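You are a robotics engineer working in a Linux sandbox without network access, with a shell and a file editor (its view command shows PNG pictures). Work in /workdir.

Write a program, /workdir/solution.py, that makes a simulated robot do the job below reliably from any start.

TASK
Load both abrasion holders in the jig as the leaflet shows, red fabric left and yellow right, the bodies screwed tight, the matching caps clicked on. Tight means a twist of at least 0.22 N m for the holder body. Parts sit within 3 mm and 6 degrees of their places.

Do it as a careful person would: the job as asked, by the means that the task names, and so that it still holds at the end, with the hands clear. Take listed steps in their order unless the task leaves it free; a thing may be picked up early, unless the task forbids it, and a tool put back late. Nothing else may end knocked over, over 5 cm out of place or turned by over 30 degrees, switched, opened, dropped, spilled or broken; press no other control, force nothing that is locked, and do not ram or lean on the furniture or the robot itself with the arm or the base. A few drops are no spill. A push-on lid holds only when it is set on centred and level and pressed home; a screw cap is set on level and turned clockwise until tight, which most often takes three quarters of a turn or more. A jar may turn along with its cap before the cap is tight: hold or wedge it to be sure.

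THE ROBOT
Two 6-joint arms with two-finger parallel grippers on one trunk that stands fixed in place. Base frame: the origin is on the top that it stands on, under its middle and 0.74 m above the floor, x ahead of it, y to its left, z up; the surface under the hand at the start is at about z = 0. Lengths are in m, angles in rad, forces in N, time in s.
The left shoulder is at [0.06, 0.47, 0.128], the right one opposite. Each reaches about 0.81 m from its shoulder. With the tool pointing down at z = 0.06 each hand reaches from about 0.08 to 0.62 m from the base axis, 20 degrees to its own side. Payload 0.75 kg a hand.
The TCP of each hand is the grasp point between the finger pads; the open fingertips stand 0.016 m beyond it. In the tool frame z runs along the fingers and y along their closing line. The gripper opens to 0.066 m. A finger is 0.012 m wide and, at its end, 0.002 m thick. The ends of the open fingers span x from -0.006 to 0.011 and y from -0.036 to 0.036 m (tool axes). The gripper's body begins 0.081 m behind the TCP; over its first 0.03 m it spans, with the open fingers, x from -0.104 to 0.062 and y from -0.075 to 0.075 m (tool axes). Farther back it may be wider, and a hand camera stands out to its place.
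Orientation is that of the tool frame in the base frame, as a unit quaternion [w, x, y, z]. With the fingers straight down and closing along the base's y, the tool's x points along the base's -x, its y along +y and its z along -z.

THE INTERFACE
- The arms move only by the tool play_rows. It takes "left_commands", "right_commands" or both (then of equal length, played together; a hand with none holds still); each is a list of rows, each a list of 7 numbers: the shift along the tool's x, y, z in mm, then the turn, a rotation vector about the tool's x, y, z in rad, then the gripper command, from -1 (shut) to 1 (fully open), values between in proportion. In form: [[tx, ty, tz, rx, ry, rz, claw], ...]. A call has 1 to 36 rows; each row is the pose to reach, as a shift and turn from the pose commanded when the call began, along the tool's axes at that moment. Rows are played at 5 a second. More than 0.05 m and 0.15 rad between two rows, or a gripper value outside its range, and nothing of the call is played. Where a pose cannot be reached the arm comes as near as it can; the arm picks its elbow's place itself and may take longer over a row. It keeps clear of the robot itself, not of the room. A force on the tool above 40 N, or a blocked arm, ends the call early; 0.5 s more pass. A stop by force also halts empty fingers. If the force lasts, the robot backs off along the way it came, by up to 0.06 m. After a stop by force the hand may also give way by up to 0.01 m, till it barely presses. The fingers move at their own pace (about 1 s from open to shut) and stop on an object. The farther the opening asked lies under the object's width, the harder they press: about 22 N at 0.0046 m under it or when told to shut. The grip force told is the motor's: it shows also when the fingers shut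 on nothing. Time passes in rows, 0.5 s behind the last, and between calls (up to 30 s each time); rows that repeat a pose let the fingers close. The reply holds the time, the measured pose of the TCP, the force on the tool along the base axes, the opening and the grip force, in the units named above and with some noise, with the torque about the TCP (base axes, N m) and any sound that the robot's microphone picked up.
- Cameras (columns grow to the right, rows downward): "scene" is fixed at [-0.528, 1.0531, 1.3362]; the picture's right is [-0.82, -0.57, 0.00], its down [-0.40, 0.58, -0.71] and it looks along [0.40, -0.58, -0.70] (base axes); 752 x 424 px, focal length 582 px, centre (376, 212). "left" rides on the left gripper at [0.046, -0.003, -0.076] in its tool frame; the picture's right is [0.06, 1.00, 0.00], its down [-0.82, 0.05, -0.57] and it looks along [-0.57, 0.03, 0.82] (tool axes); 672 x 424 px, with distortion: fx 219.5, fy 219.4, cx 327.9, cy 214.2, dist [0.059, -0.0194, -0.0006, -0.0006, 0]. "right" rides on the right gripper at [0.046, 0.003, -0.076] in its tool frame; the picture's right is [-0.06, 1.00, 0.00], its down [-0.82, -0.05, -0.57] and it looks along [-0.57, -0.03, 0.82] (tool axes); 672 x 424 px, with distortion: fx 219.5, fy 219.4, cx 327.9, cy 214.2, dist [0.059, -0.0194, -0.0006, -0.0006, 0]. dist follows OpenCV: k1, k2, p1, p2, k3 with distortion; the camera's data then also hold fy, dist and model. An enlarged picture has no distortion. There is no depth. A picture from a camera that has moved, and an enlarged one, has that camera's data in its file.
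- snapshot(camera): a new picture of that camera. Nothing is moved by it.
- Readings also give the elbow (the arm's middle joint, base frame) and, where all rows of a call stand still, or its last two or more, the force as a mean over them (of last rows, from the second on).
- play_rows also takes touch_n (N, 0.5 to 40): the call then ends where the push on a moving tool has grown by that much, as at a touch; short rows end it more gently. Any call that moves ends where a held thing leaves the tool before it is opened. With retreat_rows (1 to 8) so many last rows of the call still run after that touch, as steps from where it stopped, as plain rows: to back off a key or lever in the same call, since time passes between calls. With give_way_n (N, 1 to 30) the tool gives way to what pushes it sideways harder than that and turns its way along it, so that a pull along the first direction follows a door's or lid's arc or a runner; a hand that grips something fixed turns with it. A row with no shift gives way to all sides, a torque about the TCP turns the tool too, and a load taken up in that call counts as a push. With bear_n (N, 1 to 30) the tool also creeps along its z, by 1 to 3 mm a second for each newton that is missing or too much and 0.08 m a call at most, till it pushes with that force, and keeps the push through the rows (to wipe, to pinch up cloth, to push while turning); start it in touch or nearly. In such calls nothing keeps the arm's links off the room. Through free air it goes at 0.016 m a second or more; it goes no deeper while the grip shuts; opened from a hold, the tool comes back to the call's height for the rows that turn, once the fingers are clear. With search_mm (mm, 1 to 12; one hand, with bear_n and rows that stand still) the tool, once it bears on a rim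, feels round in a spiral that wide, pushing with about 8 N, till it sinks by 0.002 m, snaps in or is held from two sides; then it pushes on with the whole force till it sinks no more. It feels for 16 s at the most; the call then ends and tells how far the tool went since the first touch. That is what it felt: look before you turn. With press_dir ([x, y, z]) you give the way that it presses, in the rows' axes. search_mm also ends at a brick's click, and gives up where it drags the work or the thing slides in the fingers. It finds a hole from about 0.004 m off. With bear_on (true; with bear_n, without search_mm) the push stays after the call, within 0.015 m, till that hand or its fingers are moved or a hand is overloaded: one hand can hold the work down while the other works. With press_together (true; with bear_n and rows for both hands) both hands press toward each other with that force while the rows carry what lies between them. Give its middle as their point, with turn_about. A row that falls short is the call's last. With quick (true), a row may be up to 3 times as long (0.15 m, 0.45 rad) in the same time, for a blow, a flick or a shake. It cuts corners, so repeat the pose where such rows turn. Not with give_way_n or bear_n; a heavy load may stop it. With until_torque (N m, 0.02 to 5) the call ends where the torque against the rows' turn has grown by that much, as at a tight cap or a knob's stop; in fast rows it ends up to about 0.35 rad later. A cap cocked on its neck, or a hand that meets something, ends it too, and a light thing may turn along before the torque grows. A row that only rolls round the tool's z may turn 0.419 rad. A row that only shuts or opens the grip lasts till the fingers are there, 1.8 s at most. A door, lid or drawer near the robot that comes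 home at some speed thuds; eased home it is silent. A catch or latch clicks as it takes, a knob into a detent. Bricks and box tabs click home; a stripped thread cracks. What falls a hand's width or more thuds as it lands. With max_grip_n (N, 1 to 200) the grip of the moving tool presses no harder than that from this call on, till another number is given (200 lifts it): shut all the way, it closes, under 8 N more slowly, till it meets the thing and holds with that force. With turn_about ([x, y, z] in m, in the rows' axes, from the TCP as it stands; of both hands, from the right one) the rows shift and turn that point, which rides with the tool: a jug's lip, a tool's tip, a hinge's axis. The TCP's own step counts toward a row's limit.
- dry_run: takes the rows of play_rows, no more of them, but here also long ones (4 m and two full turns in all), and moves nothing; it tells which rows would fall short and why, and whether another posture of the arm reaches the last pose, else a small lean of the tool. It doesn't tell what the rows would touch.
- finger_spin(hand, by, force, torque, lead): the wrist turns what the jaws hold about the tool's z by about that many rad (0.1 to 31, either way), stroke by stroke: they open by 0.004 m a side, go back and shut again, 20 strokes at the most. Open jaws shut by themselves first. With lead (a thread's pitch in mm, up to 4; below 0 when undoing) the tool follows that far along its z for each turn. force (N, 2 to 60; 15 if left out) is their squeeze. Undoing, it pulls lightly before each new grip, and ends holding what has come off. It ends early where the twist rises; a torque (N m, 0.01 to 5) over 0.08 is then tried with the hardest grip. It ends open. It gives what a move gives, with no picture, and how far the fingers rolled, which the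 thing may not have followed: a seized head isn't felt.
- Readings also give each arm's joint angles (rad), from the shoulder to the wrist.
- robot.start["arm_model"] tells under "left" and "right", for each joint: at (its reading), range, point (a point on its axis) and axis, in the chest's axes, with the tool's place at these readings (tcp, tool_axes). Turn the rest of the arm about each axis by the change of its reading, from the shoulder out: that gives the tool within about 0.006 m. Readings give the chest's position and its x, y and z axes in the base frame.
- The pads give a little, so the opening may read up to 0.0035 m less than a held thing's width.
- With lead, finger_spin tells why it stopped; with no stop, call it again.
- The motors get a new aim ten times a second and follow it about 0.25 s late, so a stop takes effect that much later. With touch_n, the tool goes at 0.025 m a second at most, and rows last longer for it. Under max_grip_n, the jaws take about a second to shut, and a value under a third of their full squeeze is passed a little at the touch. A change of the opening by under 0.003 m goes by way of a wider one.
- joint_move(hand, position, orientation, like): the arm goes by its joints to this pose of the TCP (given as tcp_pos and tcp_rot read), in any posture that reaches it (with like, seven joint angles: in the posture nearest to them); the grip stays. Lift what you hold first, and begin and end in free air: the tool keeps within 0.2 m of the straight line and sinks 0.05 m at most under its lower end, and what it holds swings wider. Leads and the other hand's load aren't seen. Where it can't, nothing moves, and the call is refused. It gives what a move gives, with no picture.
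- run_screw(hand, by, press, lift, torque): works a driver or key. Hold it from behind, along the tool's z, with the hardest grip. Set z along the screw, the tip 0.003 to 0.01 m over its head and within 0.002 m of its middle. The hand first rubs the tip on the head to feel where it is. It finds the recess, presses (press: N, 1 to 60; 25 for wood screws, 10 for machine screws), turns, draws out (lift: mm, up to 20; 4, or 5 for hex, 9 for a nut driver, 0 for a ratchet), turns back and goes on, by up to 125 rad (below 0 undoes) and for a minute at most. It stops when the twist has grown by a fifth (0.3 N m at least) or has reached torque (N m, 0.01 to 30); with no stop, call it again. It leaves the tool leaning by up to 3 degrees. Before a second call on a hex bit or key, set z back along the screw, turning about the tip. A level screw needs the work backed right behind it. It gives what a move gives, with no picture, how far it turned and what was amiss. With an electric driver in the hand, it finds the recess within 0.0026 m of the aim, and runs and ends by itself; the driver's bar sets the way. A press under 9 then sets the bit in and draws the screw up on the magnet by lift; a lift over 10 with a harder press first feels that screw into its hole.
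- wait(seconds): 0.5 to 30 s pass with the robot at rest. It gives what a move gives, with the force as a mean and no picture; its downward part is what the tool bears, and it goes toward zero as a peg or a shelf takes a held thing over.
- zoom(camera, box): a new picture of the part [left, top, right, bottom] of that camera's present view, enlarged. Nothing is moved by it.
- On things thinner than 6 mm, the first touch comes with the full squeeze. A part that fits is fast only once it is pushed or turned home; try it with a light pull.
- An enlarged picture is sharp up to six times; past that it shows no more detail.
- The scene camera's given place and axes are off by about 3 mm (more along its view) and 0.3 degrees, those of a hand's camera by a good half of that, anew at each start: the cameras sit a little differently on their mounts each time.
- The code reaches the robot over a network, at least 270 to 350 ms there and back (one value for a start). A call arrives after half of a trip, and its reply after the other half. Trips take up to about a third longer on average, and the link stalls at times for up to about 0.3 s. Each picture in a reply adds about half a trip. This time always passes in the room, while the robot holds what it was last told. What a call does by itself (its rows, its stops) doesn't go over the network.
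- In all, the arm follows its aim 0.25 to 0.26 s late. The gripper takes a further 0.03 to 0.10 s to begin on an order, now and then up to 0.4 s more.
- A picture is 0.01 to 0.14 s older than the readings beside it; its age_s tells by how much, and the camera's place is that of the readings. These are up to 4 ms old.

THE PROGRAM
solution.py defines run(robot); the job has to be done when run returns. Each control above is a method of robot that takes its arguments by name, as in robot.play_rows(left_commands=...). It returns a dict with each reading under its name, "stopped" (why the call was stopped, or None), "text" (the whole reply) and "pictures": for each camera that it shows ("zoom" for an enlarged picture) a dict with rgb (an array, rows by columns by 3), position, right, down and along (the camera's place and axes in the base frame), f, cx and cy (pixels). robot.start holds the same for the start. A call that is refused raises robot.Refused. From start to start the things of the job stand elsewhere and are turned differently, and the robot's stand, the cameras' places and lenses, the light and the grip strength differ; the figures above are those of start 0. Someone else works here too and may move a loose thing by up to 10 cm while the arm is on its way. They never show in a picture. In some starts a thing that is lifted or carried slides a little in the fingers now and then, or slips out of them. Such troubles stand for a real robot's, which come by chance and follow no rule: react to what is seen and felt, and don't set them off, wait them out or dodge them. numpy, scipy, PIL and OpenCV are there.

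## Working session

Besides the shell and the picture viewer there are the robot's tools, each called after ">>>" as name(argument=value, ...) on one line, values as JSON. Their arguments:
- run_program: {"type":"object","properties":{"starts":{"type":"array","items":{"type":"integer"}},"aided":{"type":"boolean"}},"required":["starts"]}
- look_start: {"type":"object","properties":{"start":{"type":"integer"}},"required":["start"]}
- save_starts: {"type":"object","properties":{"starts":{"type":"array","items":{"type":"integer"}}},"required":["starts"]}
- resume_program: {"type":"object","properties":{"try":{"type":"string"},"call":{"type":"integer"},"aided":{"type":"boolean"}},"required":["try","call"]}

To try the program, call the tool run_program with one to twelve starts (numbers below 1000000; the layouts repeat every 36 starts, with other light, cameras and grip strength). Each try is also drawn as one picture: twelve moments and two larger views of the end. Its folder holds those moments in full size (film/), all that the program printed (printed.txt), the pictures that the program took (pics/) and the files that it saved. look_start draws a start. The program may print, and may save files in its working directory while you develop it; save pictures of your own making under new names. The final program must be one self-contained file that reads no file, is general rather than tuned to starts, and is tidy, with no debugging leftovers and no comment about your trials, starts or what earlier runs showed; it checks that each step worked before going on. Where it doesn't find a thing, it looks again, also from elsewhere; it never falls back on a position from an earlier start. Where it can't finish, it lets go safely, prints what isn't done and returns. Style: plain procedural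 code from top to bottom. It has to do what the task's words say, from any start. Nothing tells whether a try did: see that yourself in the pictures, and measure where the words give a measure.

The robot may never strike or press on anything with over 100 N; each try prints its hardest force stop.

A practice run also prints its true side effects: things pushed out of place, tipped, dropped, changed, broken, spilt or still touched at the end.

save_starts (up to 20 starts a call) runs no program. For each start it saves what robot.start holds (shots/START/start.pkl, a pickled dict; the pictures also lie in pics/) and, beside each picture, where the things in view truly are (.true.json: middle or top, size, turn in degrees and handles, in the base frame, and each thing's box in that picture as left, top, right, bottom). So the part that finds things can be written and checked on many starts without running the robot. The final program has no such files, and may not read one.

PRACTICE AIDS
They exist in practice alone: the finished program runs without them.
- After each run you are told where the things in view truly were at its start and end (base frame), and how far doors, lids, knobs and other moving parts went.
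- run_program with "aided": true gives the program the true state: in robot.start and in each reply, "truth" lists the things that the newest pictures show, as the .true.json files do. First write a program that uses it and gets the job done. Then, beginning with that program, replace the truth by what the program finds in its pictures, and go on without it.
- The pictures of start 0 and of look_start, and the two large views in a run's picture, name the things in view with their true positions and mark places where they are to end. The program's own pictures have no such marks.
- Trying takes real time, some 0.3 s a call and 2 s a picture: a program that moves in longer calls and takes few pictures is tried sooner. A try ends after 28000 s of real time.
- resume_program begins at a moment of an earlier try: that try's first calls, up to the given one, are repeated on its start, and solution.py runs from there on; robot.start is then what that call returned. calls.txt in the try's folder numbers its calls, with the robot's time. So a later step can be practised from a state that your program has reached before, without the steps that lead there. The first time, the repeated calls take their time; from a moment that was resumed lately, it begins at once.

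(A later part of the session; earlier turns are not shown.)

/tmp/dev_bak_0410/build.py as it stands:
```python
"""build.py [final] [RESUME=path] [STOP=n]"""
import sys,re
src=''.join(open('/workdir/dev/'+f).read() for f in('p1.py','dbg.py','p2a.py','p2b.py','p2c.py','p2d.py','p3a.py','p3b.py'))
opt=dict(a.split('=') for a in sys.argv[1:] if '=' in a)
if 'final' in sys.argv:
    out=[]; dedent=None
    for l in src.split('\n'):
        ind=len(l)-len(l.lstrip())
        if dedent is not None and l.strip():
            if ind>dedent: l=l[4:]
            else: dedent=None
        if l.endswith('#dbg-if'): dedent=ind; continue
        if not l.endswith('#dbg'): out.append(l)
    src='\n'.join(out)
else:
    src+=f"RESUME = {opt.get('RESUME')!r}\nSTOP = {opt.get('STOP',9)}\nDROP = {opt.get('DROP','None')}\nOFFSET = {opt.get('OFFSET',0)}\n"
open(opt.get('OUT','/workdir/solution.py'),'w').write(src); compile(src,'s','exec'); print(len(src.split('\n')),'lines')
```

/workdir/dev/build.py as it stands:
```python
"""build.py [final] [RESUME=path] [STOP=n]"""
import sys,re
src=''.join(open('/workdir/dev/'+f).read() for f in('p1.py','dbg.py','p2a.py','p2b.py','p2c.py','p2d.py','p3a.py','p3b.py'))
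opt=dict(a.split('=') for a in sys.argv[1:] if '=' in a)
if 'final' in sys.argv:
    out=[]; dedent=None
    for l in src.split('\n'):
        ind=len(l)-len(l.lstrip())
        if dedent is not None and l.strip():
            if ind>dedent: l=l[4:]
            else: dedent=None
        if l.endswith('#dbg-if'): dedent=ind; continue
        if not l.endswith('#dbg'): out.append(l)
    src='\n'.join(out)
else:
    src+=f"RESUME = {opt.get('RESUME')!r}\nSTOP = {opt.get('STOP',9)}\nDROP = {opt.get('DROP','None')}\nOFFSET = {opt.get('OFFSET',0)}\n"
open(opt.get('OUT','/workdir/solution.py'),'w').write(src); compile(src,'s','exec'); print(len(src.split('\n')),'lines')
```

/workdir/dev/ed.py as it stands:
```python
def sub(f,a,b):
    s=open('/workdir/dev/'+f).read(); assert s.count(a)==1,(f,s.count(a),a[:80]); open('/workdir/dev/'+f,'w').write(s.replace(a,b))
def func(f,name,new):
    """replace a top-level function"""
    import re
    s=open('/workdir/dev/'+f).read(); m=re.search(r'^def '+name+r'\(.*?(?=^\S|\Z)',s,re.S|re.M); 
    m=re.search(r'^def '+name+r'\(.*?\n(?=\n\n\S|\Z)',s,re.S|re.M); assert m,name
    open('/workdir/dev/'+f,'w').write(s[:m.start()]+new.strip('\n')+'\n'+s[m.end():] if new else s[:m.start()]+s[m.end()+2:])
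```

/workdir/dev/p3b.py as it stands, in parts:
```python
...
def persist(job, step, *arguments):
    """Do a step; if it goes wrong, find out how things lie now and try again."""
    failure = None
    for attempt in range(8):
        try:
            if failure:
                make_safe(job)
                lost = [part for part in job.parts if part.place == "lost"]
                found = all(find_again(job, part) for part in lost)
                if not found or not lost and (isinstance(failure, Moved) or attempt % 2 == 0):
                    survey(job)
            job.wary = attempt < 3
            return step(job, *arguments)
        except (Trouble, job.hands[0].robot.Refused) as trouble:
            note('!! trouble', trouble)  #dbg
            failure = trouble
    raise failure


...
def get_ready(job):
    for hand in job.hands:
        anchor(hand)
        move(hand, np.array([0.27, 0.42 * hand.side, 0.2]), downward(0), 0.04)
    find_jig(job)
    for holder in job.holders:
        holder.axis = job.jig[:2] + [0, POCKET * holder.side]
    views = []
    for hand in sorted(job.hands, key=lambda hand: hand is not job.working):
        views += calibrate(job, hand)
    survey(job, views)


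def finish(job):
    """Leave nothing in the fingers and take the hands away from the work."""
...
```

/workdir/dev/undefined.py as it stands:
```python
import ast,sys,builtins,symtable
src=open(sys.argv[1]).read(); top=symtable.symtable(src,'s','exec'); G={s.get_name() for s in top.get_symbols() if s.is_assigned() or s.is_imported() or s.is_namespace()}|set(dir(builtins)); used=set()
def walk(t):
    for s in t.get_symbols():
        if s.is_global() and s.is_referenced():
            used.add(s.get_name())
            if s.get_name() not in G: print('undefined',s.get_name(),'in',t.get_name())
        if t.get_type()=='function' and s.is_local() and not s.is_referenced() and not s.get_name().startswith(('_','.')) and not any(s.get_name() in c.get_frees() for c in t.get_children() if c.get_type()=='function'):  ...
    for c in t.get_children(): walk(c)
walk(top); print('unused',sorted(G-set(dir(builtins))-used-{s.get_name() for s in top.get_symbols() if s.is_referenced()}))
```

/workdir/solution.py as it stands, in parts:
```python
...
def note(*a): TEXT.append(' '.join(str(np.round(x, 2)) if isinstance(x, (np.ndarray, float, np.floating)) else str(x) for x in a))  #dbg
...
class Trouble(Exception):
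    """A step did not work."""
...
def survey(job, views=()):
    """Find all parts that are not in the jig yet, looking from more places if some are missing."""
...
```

```bash
cd /workdir/dev; cat p2b.py p2c.py
```

```text
# ---------------------------------------------------------------- the parts in pictures

# Half section of each kind of part as (radius, height) in millimetres. The nut's base is a hexagon.
SECTIONS = {kind: np.array(corners) / 1000 for kind, corners in {
    "nut": [(14.3, 0), (25, 0), (25, 8), (22, 8), (22, 13), (20.4, 13.9), (19.6, 13), (19.6, 2.4), (14.3, 2)],
    "fabric": [(0, 0.3), (18.9, 0.3), (18.9, 1.8), (0, 1.8)],
    "foam": [(0, 0.4), (18.9, 0.4), (18.9, 3.9), (0, 3.9)],
    "insert": [(0, 0.4), (19.1, 0.4), (19.1, 5.7), (18.25, 6.7), (6, 6.7), (6, 16.4), (4.65, 18.4), (0, 18.4)],
    "body": [(5.1, 1.4), (25.7, 1.4), (25.7, 15.3), (10.9, 16.1), (10.9, 40.4), (6.1, 41), (5.1, 39.9)],
    "spindle": [(0, 0), (4.95, 0), (4.95, 49.5), (8.9, 49.5), (8.9, 53), (4.9, 54.3), (4.9, 90.4), (3.8, 92.2), (0, 92.2)],
    "weight": [(5.35, 0.9), (25.85, 0.9), (25.85, 22.5), (24.85, 23.6), (6.35, 23.6), (5.35, 22.5)],
    "cap": [(5, 0.1), (8.85, 0.1), (8.85, 14.2), (7.85, 15.9), (0, 15.9), (0, 10), (5, 10)],
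}.items()}
RASTERS = {kind: cv2.erode(cv2.fillPoly(np.zeros((960, 280), np.float32), [np.int32(section * 1e4 + [0, 5])], 1),
                           np.ones((5, 5))) for kind, section in SECTIONS.items()}


def radius(kind):
    return 0.029 if kind == "nut" else SECTIONS[kind][:, 0].max()


def height(kind):
    return SECTIONS[kind][:, 1].max()


def placed(kind, p, R=np.eye(3)):
    """A part with the middle of its foot at p."""
    return SimpleNamespace(kind=kind, p=np.array(p, float), R=R)


def is_inside(solid, points):
    local = (points - solid.p) @ solid.R
    r = np.hypot(local[..., 0], local[..., 1])
    if solid.kind == "nut":
        flats = np.abs(local[..., :2] @ np.array([[1, 0.5, -0.5], [0, 0.866, 0.866]])).max(-1)
        r = np.where(r > 0.023, np.maximum(flats, 0.023), r)
    return sample(RASTERS[solid.kind], np.stack([r * 1e4 + 0.5, local[..., 2] * 1e4 + 5.5], -1)) > 0.5


def is_hidden(points, eye, solids):
    rays = points[:, None] + unit(eye - points)[:, None] * (0.0006 + 0.11 * np.linspace(0, 1, 90) ** 1.7)[:, None]
    return np.any([is_inside(solid, rays).any(1) for solid in solids], 0)


def part_edges(part, eye, others=(), count=None):
    """The edges of a part that show from eye: points, at most count of them, and tangents in the part's own frame."""
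    section, local = SECTIONS[part.kind], (eye - part.p) @ part.R
    points, tangents = [], []

    def add_line(a, b, spacing):
        count = max(3, int(np.linalg.norm(b - a) / spacing))
        points.append(a + (b - a) * ((np.arange(count) + 0.8) / (count + 0.6))[:, None])
        tangents.append(np.tile(unit(b - a), (count, 1)))

    for (r, z), (next_r, next_z) in zip(section, np.roll(section, -1, 0)):
        if part.kind == "nut" and r == 0.025:
            corners = np.c_[hexagon(r), np.full(6, z)]
            for a, b in zip(corners, np.roll(corners, -1, 0)):
                add_line(a, b, 0.002)
        elif r > 0:
            angles = np.linspace(0, 2 * np.pi, max(32, int(r * 2200)), endpoint=False)
            points.append(np.c_[r * np.cos(angles), r * np.sin(angles), np.full_like(angles, z)])
            tangents.append(np.c_[-np.sin(angles), np.cos(angles), 0 * angles])
            if next_r == r and next_z > z + 0.005 and np.hypot(*local[:2]) > r:
                for sign in (1, -1):
                    angle = np.arctan2(local[1], local[0]) + sign * np.arccos(r / np.hypot(*local[:2]))
                    add_line(*np.array([[r * np.cos(angle), r * np.sin(angle), level] for level in (z, next_z)]), 0.004)
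    points, tangents = np.concatenate(points), np.concatenate(tangents)
    if count is not None:
        some = np.linspace(0, len(points) - 1, 2 * count).astype(int)
        points, tangents = points[some], tangents[some]
    shown = np.flatnonzero(~is_hidden(part.p + points @ part.R.T, eye, [part, *others]))
    if count is not None and len(shown) > count:
        shown = shown[np.linspace(0, len(shown) - 1, count).astype(int)]
    return points[shown], tangents[shown]


def prepare(view):
    """Add to a view what the fits need: its tones, what the fingers hide, and its colours against the mat's."""
    if hasattr(view, "tones"):
        return
    view.tones = cv2.GaussianBlur(np.log(view.rgb + 15), (0, 0), 0.7)
    view.hidden = finger_mask(view)
    light = view.tones[..., 1]
    red, blue = view.tones[..., 0] - light, view.tones[..., 2] - light
    mat = (view.hidden == 0) & (red < -0.09) & (blue < -0.01)
    if mat.sum() < 500:
        mat = view.hidden == 0
    light, red, blue = (channel - np.median(channel[mat][::7]) for channel in (light, red, blue))

    def ramp(values, zero, one):
        return np.clip((values - zero) / (one - zero), 0, 1)

    grey = ramp(red, 0.06, 0.13) * ramp(red, 0.5, 0.4) * ramp(blue, -0.18, -0.08) * ramp(blue, 0.4, 0.3)
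    view.brass = ramp(view.tones[..., 0] - view.tones[..., 2], 0.15, 0.45)
    view.colours = {"red": ramp(red, 0.45, 0.7),
                    "yellow": ramp(blue, -0.08, -0.2) * ramp(red, 0.04, 0.12) * ramp(red, 0.75, 0.6),
                    "pale": grey * ramp(light, -0.5, -0.25),
                    "black": np.maximum(grey * ramp(light, 0.5, 0.0), ramp(light, -0.4, -0.7) * ramp(red, 0.5, 0.4))}


def free_edges(view, part, others, floor):
    """The part's edges that show in the view: points in the part's frame, and tangents in the world."""
    prepare(view)
    points, tangents = part_edges(part, view.p, others)
    world = part.p + points @ part.R.T
    pixels = project(view, world)
    free = in_picture(view, pixels) & (world[:, 2] > floor)
    if free.any():
        free &= sample(view.hidden, pixels[None])[0] < 0.1
    return points[free], tangents[free] @ part.R.T


def centre(part):
    return part.p + part.R[:, 2] * height(part.kind) / 2


def pixels_per_metre(view, part):
    return view.focus[0] / max((centre(part) - view.p) @ view.R[:, 2], 0.05)


def edge_matches(views, part, others, floor):
    """How well the pictures bear out each of the part's edge points at this pose, from 0 to 1."""
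    matches = []
    for view in views:
        points, tangents = free_edges(view, part, others, floor)
        if len(points):
            leeway = max(0.5, np.round(0.0005 * pixels_per_metre(view, part)) / 2)
            offsets, steps = edge_profiles(view, view.tones, part.p + points @ part.R.T, tangents, tangents,
                                           3 * leeway + 0.5)[2:]
            strength = np.linalg.norm(steps, axis=2)
            on_edge = strength[:, np.abs(offsets) <= leeway].max(1)
            matches += list(np.minimum(on_edge / 0.25, 1) * (on_edge / (strength.max(1) + 1e-6)) ** 2)
    return matches


def turn_of_flats(views, nut):
    """By how much a nut has to be turned about its axis for its hexagon to match the brass in the pictures."""
    def match(yaw):
        total = 0.0
        for view in views:
            points, _, normals = prism_outline(hexagon(0.025, yaw), 0, 0.008, (view.p - nut.p) @ nut.R, spacing=0.002)
            sides = points + normals * np.array([-0.0012, -0.0005, 0.0005, 0.0012])[:, None, None]
            pixels = project(view, nut.p + sides @ nut.R.T)
            total += ([1, 1, -1, -1] @ sample(view.brass, pixels) * (sample(view.hidden, pixels) < 0.1).all(0)).sum()
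        return total

    rough = max(np.arange(-10, 10) * np.pi / 60, key=match)
    return max(rough + np.arange(-4, 5) * 0.01, key=match)


def fit_part(views, part, spread, search, others=(), axes=np.eye(3), pivot=None, floor=-1.0):
    """Fit a part's edges to the pictures, starting from its pose. The result also holds its support.

    spread is how far it may have shifted along, and turned about, the columns of axes; the shifts are
    searched as far as search. What lies under the level floor is taken to be hidden.
    """
    pivot = centre(part) if pivot is None else pivot
    spread = np.maximum(spread, 1e-6)
    x, spin = np.zeros(6), np.eye(3)
    scale = np.mean([pixels_per_metre(view, part) for view in views])

    def moved(x):
        R = turn(axes @ x[3:])
        return placed(part.kind, pivot + R @ (part.p - pivot) + axes @ x[:3], R @ part.R @ spin)

    def profiles(x, width):
        start, edges, strengths = moved(x), [], []
        for view in views:
            points, tangents = free_edges(view, start, others, floor)
            if len(points):
                pixels, across, offsets, steps = edge_profiles(view, view.tones, start.p + points @ start.R.T,
                                                               tangents, tangents, width)
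                edges.append((view, points, pixels, across))
                strengths.append(np.linalg.norm(steps, axis=2))
        if sum(map(len, strengths)) < 15:
            raise Trouble("a part is out of sight")

        def shifts(x):
            at = moved(x)
            return np.concatenate([((project(view, at.p + points @ at.R.T) - pixels) * across).sum(1)
                                   for view, points, pixels, across in edges])

        return offsets, np.concatenate(strengths), shifts

    try:
        for reach in (search, search / 3):
            offsets, strength, shifts = profiles(x, int(np.clip(1.8 * reach * scale, 3, 120)))
            slope = np.stack([shifts(x + 1e-4 * np.eye(6)[i]) / 1e-4 for i in range(3)])
            strength = cv2.GaussianBlur(np.minimum(strength, 0.35), (0, 1), max(0.5, reach * scale / 7))
            counts = np.minimum(3 * spread[:3] / reach, 1) * [12, 12, 6]
            grid = np.stack(np.meshgrid(*[np.arange(-int(n), int(n) + 1) * reach / 12 for n in counts]), -1).reshape(-1, 3)
            columns = np.clip(np.rint((grid @ slope - offsets[0]) * 2).astype(int), 0, len(offsets) - 1)
            scores = strength[np.arange(len(strength)), columns].mean(1)
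            x[:3] += grid[(scores * (1 - 0.02 * (((x[:3] + grid) / spread[:3]) ** 2).sum(1))).argmax()]
        if part.kind == "nut":
            spin = turn(UP * turn_of_flats(views, moved(x)))
        for width in (0.0009, 0.0006, 0.0004):
            width = max(1.5, np.round(width * scale * 2) / 2)
            offsets, strength, shifts = profiles(x, width)
            offset, peak = peaks(offsets, strength, np.exp(-(offsets[1:-1] / width) ** 2))
            x = robust_fit(lambda x: (shifts(x) - offset)[peak > 0.07], spread, x, width / 3, 2)[0]
    except Trouble:
        x = np.zeros(6)
    fitted = moved(x)
    matches = edge_matches(views, fitted, others, floor)
    fitted.support, fitted.edges = np.mean(matches) if len(matches) >= 15 else 0.0, len(matches)
    fitted.x = x  #dbg
    for view in views:  #dbg
        if view.index >= 0: LOG[view.index].setdefault('fits', []).append(dict(start=placed(part.kind, part.p, part.R), fit=fitted, pose=(view.p, view.R), tool=view.tool, args=(spread, search, [placed(o.kind, o.p, o.R) for o in others], axes, pivot, floor)))  #dbg
    return fitted


# ---------------------------------------------------------------- finding things

TABLE = (-0.08, 0.62, -0.6, 0.6)            # the part of the table that is searched: x from, to, y from, to
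RACK = 0.10                                 # the rack behind the middle of the jig
RACK_TOP = 0.005
PEDESTALS = (0.165, 0.095, -0.095, -0.165)  # along the rack
PEDESTAL_RADIUS, PEDESTAL_TOP = 0.012, 0.019
SOCKETS = (0.026, -0.026)
LEAFLET = np.array([0.21, 0.12, 0.27])      # half its width, how far its top leans back, its height
# What each thing looks like from above: kind, colour, level of its widest face, and the rings
# (from radius, to radius) that do and do not show that colour.
LOOKS = {
    "nut": ("nut", "yellow", 0.007, (0.016, 0.023), [(0, 0.007), (0.034, 0.04)]),
    "red fabric": ("fabric", "red", 0.002, (0, 0.016), [(0.023, 0.028)]),
    "yellow fabric": ("fabric", "yellow", 0.002, (0, 0.016), [(0.023, 0.028)]),
    "foam": ("foam", "pale", 0.004, (0, 0.016), [(0.023, 0.028)]),
    "insert": ("insert", "pale", 0.006, (0.007, 0.016), [(0.022, 0.026)]),
    "body": ("body", "black", 0.015, (0.013, 0.024), [(0.032, 0.038)]),
    "weight": ("weight", "pale", 0.024, (0.017, 0.024), [(0.03, 0.035)]),
    "red cap": ("cap", "red", 0.011, (0, 0.007), [(0.014, 0.018)]),
    "yellow cap": ("cap", "yellow", 0.011, (0, 0.007), [(0.014, 0.018)]),
}


def colour_of(part):
    return LOOKS[part.name][1] if part.name in LOOKS else "pale"


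def ring_kernel(ring, cell):
    steps = np.arange(-int(ring[1] / cell), int(ring[1] / cell) + 1) * cell
    distance = np.hypot(*np.meshgrid(steps, steps))
    kernel = ((distance >= ring[0]) & (distance <= ring[1])).astype(np.float32)
    return kernel / kernel.sum()


def leaflet_points(leaflet, across, up):
    """Points of the leaflet's face; across runs from -1 to 1 and up from 0 to 1."""
    x, y, yaw = leaflet
    local = np.stack(np.broadcast_arrays(up * LEAFLET[1], across * LEAFLET[0], up * LEAFLET[2]), -1)
    return [x, y, 0] + local @ turn(UP * yaw).T


def find_leaflet(views, jig):
    """Middle and heading of the leaflet's foot: a long pale edge behind the rack. None if there is none."""
    area, cell = (jig[0] + RACK - 0.1, 0.8, -0.5, 0.5), 0.004
    pale = seen = 1e-6
    for view in views:
        prepare(view)
        pale = pale + ground_map(view, view.colours["pale"] * (1 - view.hidden), 0, area, cell)
        seen = seen + ground_map(view, 1 - view.hidden, 0, area, cell)
    pale = (pale / seen - 0.5) * (seen > 0.5)
    length = int(2 * LEAFLET[0] / cell)
    kernel = np.zeros((9, length + 12), np.float32)
    kernel[:4], kernel[5:, 6:-6], kernel[5:7, :4], kernel[5:7, -4:] = -1, 1, -4, -4
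    best = (0.45, None)
    for yaw in np.arange(-0.45, 0.46, 0.015):
        spin = cv2.getRotationMatrix2D((pale.shape[1] / 2, pale.shape[0] / 2), np.degrees(yaw), 1)
        score = cv2.filter2D(cv2.warpAffine(pale, spin, pale.shape[::-1], flags=cv2.INTER_LINEAR | cv2.WARP_INVERSE_MAP),
                             -1, kernel / np.abs(kernel).sum() * 2)
        row, column = np.unravel_index(score.argmax(), score.shape)
        if score[row, column] > best[0]:
            y, x = spin @ [column, row, 1] * cell
            best = (score[row, column], np.array([area[0] + x, area[2] + y, yaw]))
    note('   leaflet', best[0], best[1] * 1000 if best[1] is not None else None)  #dbg
    return best[1]


def cover(view, shapes):
    """Where these shapes, each given by its corners, hide the view."""
    mask = np.zeros(view.rgb.shape[:2], np.float32)
    for shape in shapes:
        local = (shape - view.p) @ view.R
        shape = shape[local[:, 2] > 0.3 * np.linalg.norm(local, axis=1)]
        if len(shape) > 2:
            cv2.fillConvexPoly(mask, cv2.convexHull(project(view, shape).astype(np.int32)), 1)
    return mask


def tiers(part):
    """A part as a stack of cylinders: radius and height of each."""
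    section = SECTIONS[part.kind]
    return [(radius(part.kind) if r == section[:, 0].max() else r, section[section[:, 0] >= r, 1].max())
            for r in np.unique(section[section[:, 0] > 0.004, 0])]


def part_shapes(parts):
    angles = np.linspace(0, 2 * np.pi, 16, endpoint=False)
    return [part.p + np.concatenate([np.c_[r * np.cos(angles), r * np.sin(angles), np.full(16, z)] for z in (0, up)]) @ part.R.T
            for part in parts for r, up in tiers(part)]


def off_leaflet(job, view):
    """Where the view shows neither the fingers nor the leaflet, which has pictures of the parts."""
    if job.leaflet is None:
        return 1 - view.hidden
    across, up = np.meshgrid(np.linspace(-1.02, 1.02, 24), np.linspace(0, 1.05, 16))
    return (1 - view.hidden) * (1 - cover(view, [leaflet_points(job.leaflet, across, up).reshape(-1, 3)]))


def open_mat(job, view):
    """Where the view is not hidden by the fingers and their load, the leaflet or the parts that are off the mat."""
    shapes = part_shapes([part for part in job.parts if part.place not in ("mat", "hand", "lost")] + view.load)
    return off_leaflet(job, view) * (1 - cover(view, shapes))


def is_on_mat(job, p, r):
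    """Whether a thing of radius r can lie on the mat there."""
    x, y = p[:2] - job.jig[:2]
    gaps = [np.hypot(max(abs(x + 0.005) - 0.045, 0), max(abs(y) - 0.095, 0)),
            np.hypot(max(abs(x) - 0.011, 0), max(abs(y) - 0.118, 0)),
            np.hypot(max(abs(x - RACK) - 0.02, 0), max(abs(y) - 0.185, 0)),
            np.linalg.norm(p[:2] - trunk(job)) - 0.05]
    gaps += [np.linalg.norm(p[:2] - shoulder(hand)) - 0.095 for hand in job.hands]
    return min(gaps) > 0.6 * r


def has_its_texture(view, part):
    """A foam disc is plain, while the steel parts of its colour show a stub or a hole."""
    if colour_of(part) != "pale" or part.kind == "spindle":
        return True
    steps = np.linspace(-0.009, 0.009, 11)
    face = np.stack(np.broadcast_arrays(steps, steps[:, None], min(height(part.kind), LOOKS[part.name][2] + 0.001)), -1)
    pixels = project(view, part.p + face.reshape(-1, 3) @ part.R.T)[None]
    tones = sample(view.tones, pixels)[sample(view.hidden, pixels) < 0.1]
    if len(tones) < 60:
        return True
    return (np.percentile(np.linalg.norm(tones - np.median(tones, 0), axis=1), 90) < 0.1) == (part.kind == "foam")


def sightings(job, view, names, middle, reach):
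    """Things round middle that look like one of these names and stand on the mat, each with a score."""
    prepare(view)
    mask, cell, found = open_mat(job, view), 0.002, []
    area = (max(TABLE[0], middle[0] - reach), min(TABLE[1], middle[0] + reach),
            max(TABLE[2], middle[1] - reach), min(TABLE[3], middle[1] + reach))
    for name in names:
        kind, colour, level, inside, outsides = LOOKS[name]
        shown = ground_map(view, np.dstack([view.colours[colour] * mask, mask]), level, area, cell)
        score, free = cv2.filter2D(shown, -1, ring_kernel(inside, cell)).transpose(2, 0, 1)
        for ring in outsides:
            share, known = cv2.filter2D(shown, -1, ring_kernel(ring, cell)).transpose(2, 0, 1)
            score = score - share - 0.5 * np.maximum(1 - known - 0.2, 0)
        score = cv2.GaussianBlur(score * (free > 0.85), (0, 0), 1.0)
        for _ in range(8):
            row, column = np.unravel_index(score.argmax(), score.shape)
            likeness, p = score[row, column], np.array([area[0] + row * cell, area[2] + column * cell, 0])
            if likeness < 0.4:
                break
            cv2.circle(score, (int(column), int(row)), 12, 0, -1)
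            if is_on_mat(job, p, radius(kind)):
                seen = fit_standing(view, placed(kind, p), 0.005)
                seen.name, seen.place, seen.score = name, "mat", likeness + 1.5 * seen.support - 1.3
                seen.likeness = likeness  #dbg
                if has_its_texture(view, seen):
                    found.append(seen)
    return found


def fit_standing(view, part, search):
    """Fit a part that stands upright on a known level."""
    return fit_part([view], placed(part.kind, part.p), np.array([0.01, 0.01, 0.001, 0, 0, 0.02]), search)


def tally(found, wanted):
    """The parts that the sightings bear out best: as many of each name as are wanted, and none in another's room."""
    def gap(a, b):
        return np.linalg.norm((a.p - b.p)[:2])

    found, parts = [seen for seen in found if seen.score > 0], []
    for seen in found:
        seen.votes = sum(other.score for other in found if other.name == seen.name and gap(seen, other) < 0.01)
    for seen in sorted(found, key=lambda seen: -seen.votes - seen.score):
        if seen.votes > 0.45 and sum(part.name == seen.name for part in parts) < wanted.count(seen.name) \
                and all(gap(seen, part) > 0.8 * (radius(seen.kind) + radius(part.kind)) for part in parts):
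            parts.append(seen)
    return parts


def disc_poses():
    """The ways a disc can lie on its pedestal or lean against it: its foot from the pedestal's, and its axes."""
    steps = np.arange(-0.012, 0.0121, 0.002)
    poses = [([x, y, PEDESTAL_TOP], np.eye(3)) for x in steps for y in steps if np.hypot(x, y) < 0.0125]
    for angle in np.arange(0, 2 * np.pi, np.pi / 18):
        outward = np.array([np.cos(angle), np.sin(angle), 0])
        for tilt in np.radians(np.arange(23, 64, 4)):
            for ground in (RACK_TOP, 0.0):
                edge = outward * (PEDESTAL_RADIUS + (PEDESTAL_TOP - ground) / np.tan(tilt)) + UP * ground
                R = turn(np.cross(UP, outward) * tilt)
                if (abs(edge[0]) < 0.02) == (ground > 0):
                    poses.append((edge - R @ outward * radius("fabric"), R))
    return np.array([p for p, _ in poses]), np.array([R for _, R in poses])


DISC_FEET, DISC_AXES = disc_poses()


def discs_on_rack(views, name, pedestal):
    """The lying and the leaning pose at this pedestal that best match the disc's colour in the views, with scores."""
    kind, colour = LOOKS[name][:2]
    angles = np.linspace(0, 2 * np.pi, 16, endpoint=False)
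    rings = np.concatenate([np.c_[r * np.cos(angles), r * np.sin(angles), np.full(16, z * height(kind))]
                            for r, z in ((0.009, 1), (0.017, 1), (0.022, 0.5))])
    points = pedestal + DISC_FEET[:, None] + rings @ DISC_AXES.transpose(0, 2, 1)
    shown = free = 0.0
    for view in views:
        prepare(view)
        near = (0.2 / np.linalg.norm(pedestal - view.p)) ** 2
        pixels = project(view, points)
        shown = shown + near * sample(view.colours[colour] * (1 - view.hidden), pixels)
        free = free + near * sample(1 - view.hidden, pixels)
    share = shown / (free + 0.02)
    scores, discs = share[:, :32].mean(1) - share[:, 32:].mean(1), []
    for lying in (True, False):
        best = np.where((DISC_AXES[:, 2, 2] == 1) == lying, scores, -np.inf).argmax()
        disc = placed(kind, pedestal + DISC_FEET[best], DISC_AXES[best])
        disc.name, disc.place, disc.score, disc.pedestal = name, "rack", scores[best], pedestal
        discs.append(disc)
    return discs


def fit_on_rack(view, disc):
    """Fit a disc that lies on its pedestal or leans against it."""
    slack = 0.06 if disc.R[2, 2] < 0.98 else 0
    return fit_part([view], disc, np.array([0.004, 0.004, 0.0005 + slack / 60, slack, slack, 0]), 0.003)


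def rack_parts(job, views, wanted):
    """The wanted discs and spindles that the views show in the rack."""
    parts, names = [], {name for name in wanted if name.endswith(("fabric", "foam"))}
    for y in PEDESTALS if names else ():
        discs = [disc for name in names for disc in discs_on_rack(views, name, job.jig + [RACK, y, 0])]
        disc = max(discs, key=lambda disc: disc.score)
        note('   disc', disc.name, disc.score, (disc.p - disc.pedestal) * 1000, disc.R[:, 2])  #dbg
        if disc.score > 0.4:
            parts.append(disc)
    for y in SOCKETS if "spindle" in wanted else ():
        spindle = placed("spindle", job.jig + [RACK, y, RACK_TOP])
        spindle.name, spindle.place = "spindle", "rack"
        spread = np.array([0.002, 0.002, 0, 0, 0, 0])
        if any(fit_part([view], spindle, spread, 0.002, floor=0.03).support > 0.6 for view in views):
            parts.append(spindle)
    return parts


def trunk(job):
    return np.mean([hand.calibration[8:10] for hand in job.hands], 0)
```

```bash
cd /workdir/dev; cat p2d.py
```

```text
# ---------------------------------------------------------------- finding a part that has fallen

CELL = 0.0025                   # of the grid on which a fallen part is searched
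TWO_SIDED = ("fabric", "foam", "weight")    # these are the same either way up


def axes_toward(axis):
    """A part's axes when its own points along axis."""
    about = np.cross(UP, axis)
    return turn((unit(about) if np.linalg.norm(about) > 1e-6 else np.array([1.0, 0, 0])) * np.arccos(np.clip(axis[2], -1, 1)))


def flipped(part):
    return placed(part.kind, part.p + part.R[:, 2] * height(part.kind), part.R * [1, -1, -1])


def is_wrong_way_round(views, cap):
    """Whether the end of a cap that shows best is dark with the hole when it should be plain, or the reverse."""
    verdicts = [(0.25, False)]
    for view in views:
        seen = fit_part([view], cap, np.array([0.002] * 3 + [0.02] * 3), 0.003)
        facing = unit(view.p - centre(seen)) @ seen.R[:, 2]
        rings = np.array([np.c_[hexagon(r), np.full(6, height("cap") * (facing > 0))] for r in (0.006, 0.002)])
        pixels = project(view, seen.p + rings @ seen.R.T)
        rim, middle = np.median(sample(view.tones[..., 1], pixels), axis=1)
        coloured = sample(np.maximum(view.colours["red"], view.colours["yellow"]), pixels)[0].mean()
        verdicts.append((abs(facing) * coloured, (middle < rim - 0.15) == (facing > 0)))
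        note('   cap end', view.index, facing, coloured, rim, middle)  #dbg
    return max(verdicts)[1]


def attitudes(kind):
    """Axes of a part for all the ways it may have come to lie."""
    step = min(0.0048 / max(radius(kind), height(kind) / 2), np.pi / 10)
    tilts = np.linspace(0, np.pi / 2, int(np.pi / 2 / step) + 2)
    if kind == "spindle":
        tilts = np.r_[0, tilts[tilts > 0.7], np.pi - tilts[tilts > 0.9]]
    elif kind not in TWO_SIDED:
        tilts = np.r_[tilts, np.pi - tilts[:-1]]
    return [axes_toward([np.sin(tilt) * np.cos(way), np.sin(tilt) * np.sin(way), np.cos(tilt)]) for tilt in tilts
            for way in np.linspace(0, 2 * np.pi, int(2 * np.pi * np.sin(tilt) / step) + 1, endpoint=False)]


def material(kind):
    """Some points well inside a part, in its own frame."""
    cloud = np.random.default_rng(0).uniform([-1, -1, 0], 1, (400, 3)) * [radius(kind), radius(kind), height(kind)]
    return cloud[is_inside(placed(kind, np.zeros(3)), cloud[None])[0]][:16]


def known_edges(job, view, others):
    """Where the view shows edges of the jig and of the other parts."""
    points, tangents = jig_edges(job.jig, view.p)[:2]
    ends = [np.stack([points - 0.0025 * tangents, points + 0.0025 * tangents], 1)]
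    for other in others:
        points, tangents = part_edges(other, view.p, [each for each in others if each is not other and each.place == "jig"])
        ends.append(other.p + np.stack([points - 0.0015 * tangents, points + 0.0015 * tangents], 1) @ other.R.T)
    lines = np.clip(project(view, np.concatenate(ends)), -9000, 9000).astype(np.int32)
    return cv2.polylines(np.zeros(view.rgb.shape[:2], np.float32), list(lines), False, 1, int(3 * view.focus[0] / 219))


def evidence(job, view, colour, others, xs, ys, zs):
    """How strongly, from 0 to 5, the view shows new edges of eight directions, and the colour, at each place of a grid."""
    prepare(view)
    eye, pixel = view.p, 0.001
    scales = np.minimum(eye[2] / np.maximum(eye[2] - zs, 0.01), 2.5)[:, None]
    rows, columns = eye[0] + (xs - eye[0]) * scales, eye[1] + (ys - eye[1]) * scales
    area = (rows.min(), rows.max() + 2 * pixel, columns.min(), columns.max() + 2 * pixel)
    tones, shown, new, tint = (ground_map(view, image, 0, area, pixel) for image in (
        view.tones, off_leaflet(job, view), 1 - known_edges(job, view, others), view.colours[colour]))
    shown = cv2.erode(shown, np.ones((5, 5))) > 0.9
    along_x, along_y = (cv2.Sobel(tones, -1, *order) / 8 for order in ((0, 1), (1, 0)))
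    total = (along_x ** 2 + along_y ** 2).sum(2) + 1e-9
    strength = np.clip(np.sqrt(total) / 0.07 - 0.2, 0, 1) * np.maximum(new, 0.3)
    maps = []
    for angle in np.arange(8) * np.pi / 8:
        across = ((along_y * np.cos(angle) - along_x * np.sin(angle)) ** 2).sum(2) / total
        maps.append(cv2.dilate((strength * across ** 3).astype(np.float32), np.ones((4, 4))))
    maps = np.rint(5 * np.where(shown, maps + [tint], 0.35)).astype(np.uint8)
    rows, columns = ((rows - area[0]) / pixel).astype(int), ((columns - area[2]) / pixel).astype(int)
    return np.ascontiguousarray(maps[:, rows[:, :, None], columns[:, None, :]])


def is_sunk(job, points):
    """Which points lie inside the table, the jig's plate or the rack's."""
    x, y, z = np.moveaxis(points - job.jig, -1, 0)
    level = np.select([(abs(x + 0.005) < 0.045) & (abs(y) < 0.095), (abs(x - RACK) < 0.02) & (abs(y) < 0.185)],
                      [PLATE_TOP, RACK_TOP], 0.0)
    return z < level - 0.001


def rough_poses(job, views, part, others, obstacles, middle, reach):
    """Poses round middle at which the part's edges and colour show, the best first."""
    kind = part.kind
    size = np.hypot(radius(kind), height(kind) / 2)
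    count, rim = 2 * int(reach / CELL) + 1, int(size / CELL) + 2
    xs, ys = (middle[i] + (np.arange(count + 2 * rim) - count // 2 - rim) * CELL for i in (0, 1))
    ground = np.zeros((count, count), np.float32)
    for x, y, r, top in obstacles[np.argsort(obstacles[:, 3])]:
        if top < 0.14:
            cv2.circle(ground, (int((y - ys[rim]) / CELL), int((x - xs[rim]) / CELL)), int((r + size) / CELL) + 1,
                       min(top, 0.135 if kind == "cap" else 0.06), -1)
    lifts = np.arange(int(ground.max() / CELL) + 2) * CELL
    carried = lifts[:, None, None] <= ground + CELL
    zs = np.arange(len(lifts) + 2 * rim) * CELL
    volumes = [evidence(job, view, colour_of(part), others, xs, ys, zs) for view in views]
    inner, poses = material(kind), []
    for R in attitudes(kind):
        lying = placed(kind, -R[:, 2] * height(kind) / 2, R)
        lying.p[2] -= np.concatenate(part_shapes([lying]))[:, 2].min()
        score = 0.0
        for view, volume in zip(views, volumes):
            eye = view.p - np.r_[middle[:2], 0]
            points, tangents = part_edges(lying, eye, count=32)
            points, tangents = lying.p + points @ R.T, tangents @ R.T
            tangents = tangents - (eye - points) * (tangents[:, 2] / (eye - points)[:, 2])[:, None]
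            channels = np.rint(np.arctan2(tangents[:, 1], tangents[:, 0]) * 8 / np.pi).astype(int) % 8
            channels = np.r_[channels, np.full(len(inner), 8)]
            cells = np.rint(np.r_[points, lying.p + inner @ R.T] / CELL).astype(int) + [rim, rim, 0]
            votes = np.zeros(carried.shape, np.uint8)
            for channel, (i, j, k) in zip(channels, np.maximum(cells, 0)):
                votes += volume[channel, k:k + len(lifts), i:i + count, j:j + count]
            score = score + votes * np.float32(0.2 / len(channels) / len(views))
        k, i, j = np.unravel_index((score * carried).argmax(), carried.shape)
        poses.append(placed(kind, lying.p + [xs[rim + i], ys[rim + j], lifts[k]], R))
        poses[-1].score = score[k, i, j]
    return sorted(poses, key=lambda pose: -pose.score)


def spot_part(job, views, part, obstacles, middle, reach):
    """The likeliest pose of a part that lies anyhow round middle, with a score."""
    others = [other for other in job.parts if other is not part and other.place != "lost"
              and np.linalg.norm((other.p - middle)[:2]) < 1.5 * reach + 0.08]
    inner, tried, fits = material(part.kind), [], []

    def overlap(pose, solids):
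        points = (pose.p + inner @ pose.R.T)[None]
        return np.any([is_sunk(job, points)] + [is_inside(solid, points) for solid in solids], 0).mean()

    def backing(view, pose, near):
        pose = fit_part([view], pose, np.array([0.002] * 3 + [0.01] * 3), 0.003, near)
        pixels = project(view, (pose.p + inner @ pose.R.T)[None])
        return pose.support * (0.3 + 0.7 * sample(view.colours[colour_of(part)] * off_leaflet(job, view), pixels).mean())

    for rough in rough_poses(job, views, part, others, obstacles, middle, reach):
        alike = [pose for pose in tried if np.linalg.norm(centre(pose) - centre(rough)) < 0.01
                 and pose.R[:, 2] @ rough.R[:, 2] > 0.5]
        if len(alike) >= 3 or overlap(rough, others) > 0.5:
            continue
        tried.append(rough)
        near = [other for other in others if np.linalg.norm((other.p - centre(rough))[:2]) < 0.08]
        seen = fit_part(views, rough, np.array([0.003] * 3 + [0.15] * 3), 0.003, near)
        seen = fit_part(views, seen, np.array([0.002] * 3 + [0.08] * 3), 0.0015, near)
        # Each view is allowed a small error of its own, and one of three may be blocked.
        backings = sorted(backing(view, seen, near) for view in views)
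        seen.score = 0.7 * np.mean(backings[-2:]) + 0.3 * backings[-1] * min(seen.support / 0.8, 1) - overlap(seen, near)
        seen.rough, seen.likeness = rough.score, np.array(backings)  #dbg
        fits.append(seen)
        if len(fits) == 14:
            break
    for f in sorted(fits, key=lambda f: -f.score)[:3]: note('   spot', [v.index for v in views], part.name, centre(f) * 1000, f.R[:, 2], 'score', f.score, f.support, f.likeness, f.rough, [g is f for g in fits].index(True))  #dbg
    return max(fits, key=lambda seen: seen.score, default=None)
```

```bash
cd /workdir/dev; grep -l CRASH ../runs/02*/printed.txt; cat > /tmp/e.py <<'E'
from ed import *
sub('p3b.py', """        except (Trouble, job.hands[0].robot.Refused) as trouble:
            note('!! trouble', trouble)  #dbg""", """        except (Trouble, ValueError, cv2.error, job.hands[0].robot.Refused) as trouble:
            if not isinstance(trouble, Trouble): import traceback; note('!! CRASH', traceback.format_exc()[-700:])  #dbg
            note('!! trouble', trouble)  #dbg""")
sub('p3b.py', """    raise failure
""", """    raise Trouble(failure)
""")
sub('p3b.py', """    survey(job, views)


def finish""", """    persist(job, survey, views)


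def finish""")
E
PYTHONPATH=. python /tmp/e.py; python build.py; python undefined.py ../solution.py | grep -v "unused local"
```

```text
../runs/021_start11/printed.txt
../runs/021_start13/printed.txt
../runs/021_start15/printed.txt
../runs/021_start16/printed.txt
../runs/021_start18/printed.txt
../runs/021_start19/printed.txt
../runs/021_start36/printed.txt
../runs/021_start37/printed.txt
../runs/021_start39/printed.txt
../runs/021_start4/printed.txt
../runs/021_start43/printed.txt
../runs/021_start50/printed.txt
2396 lines
undefined part in top
unused ['OFFSET', 'T0', 'copy', 'os', 'run']
```

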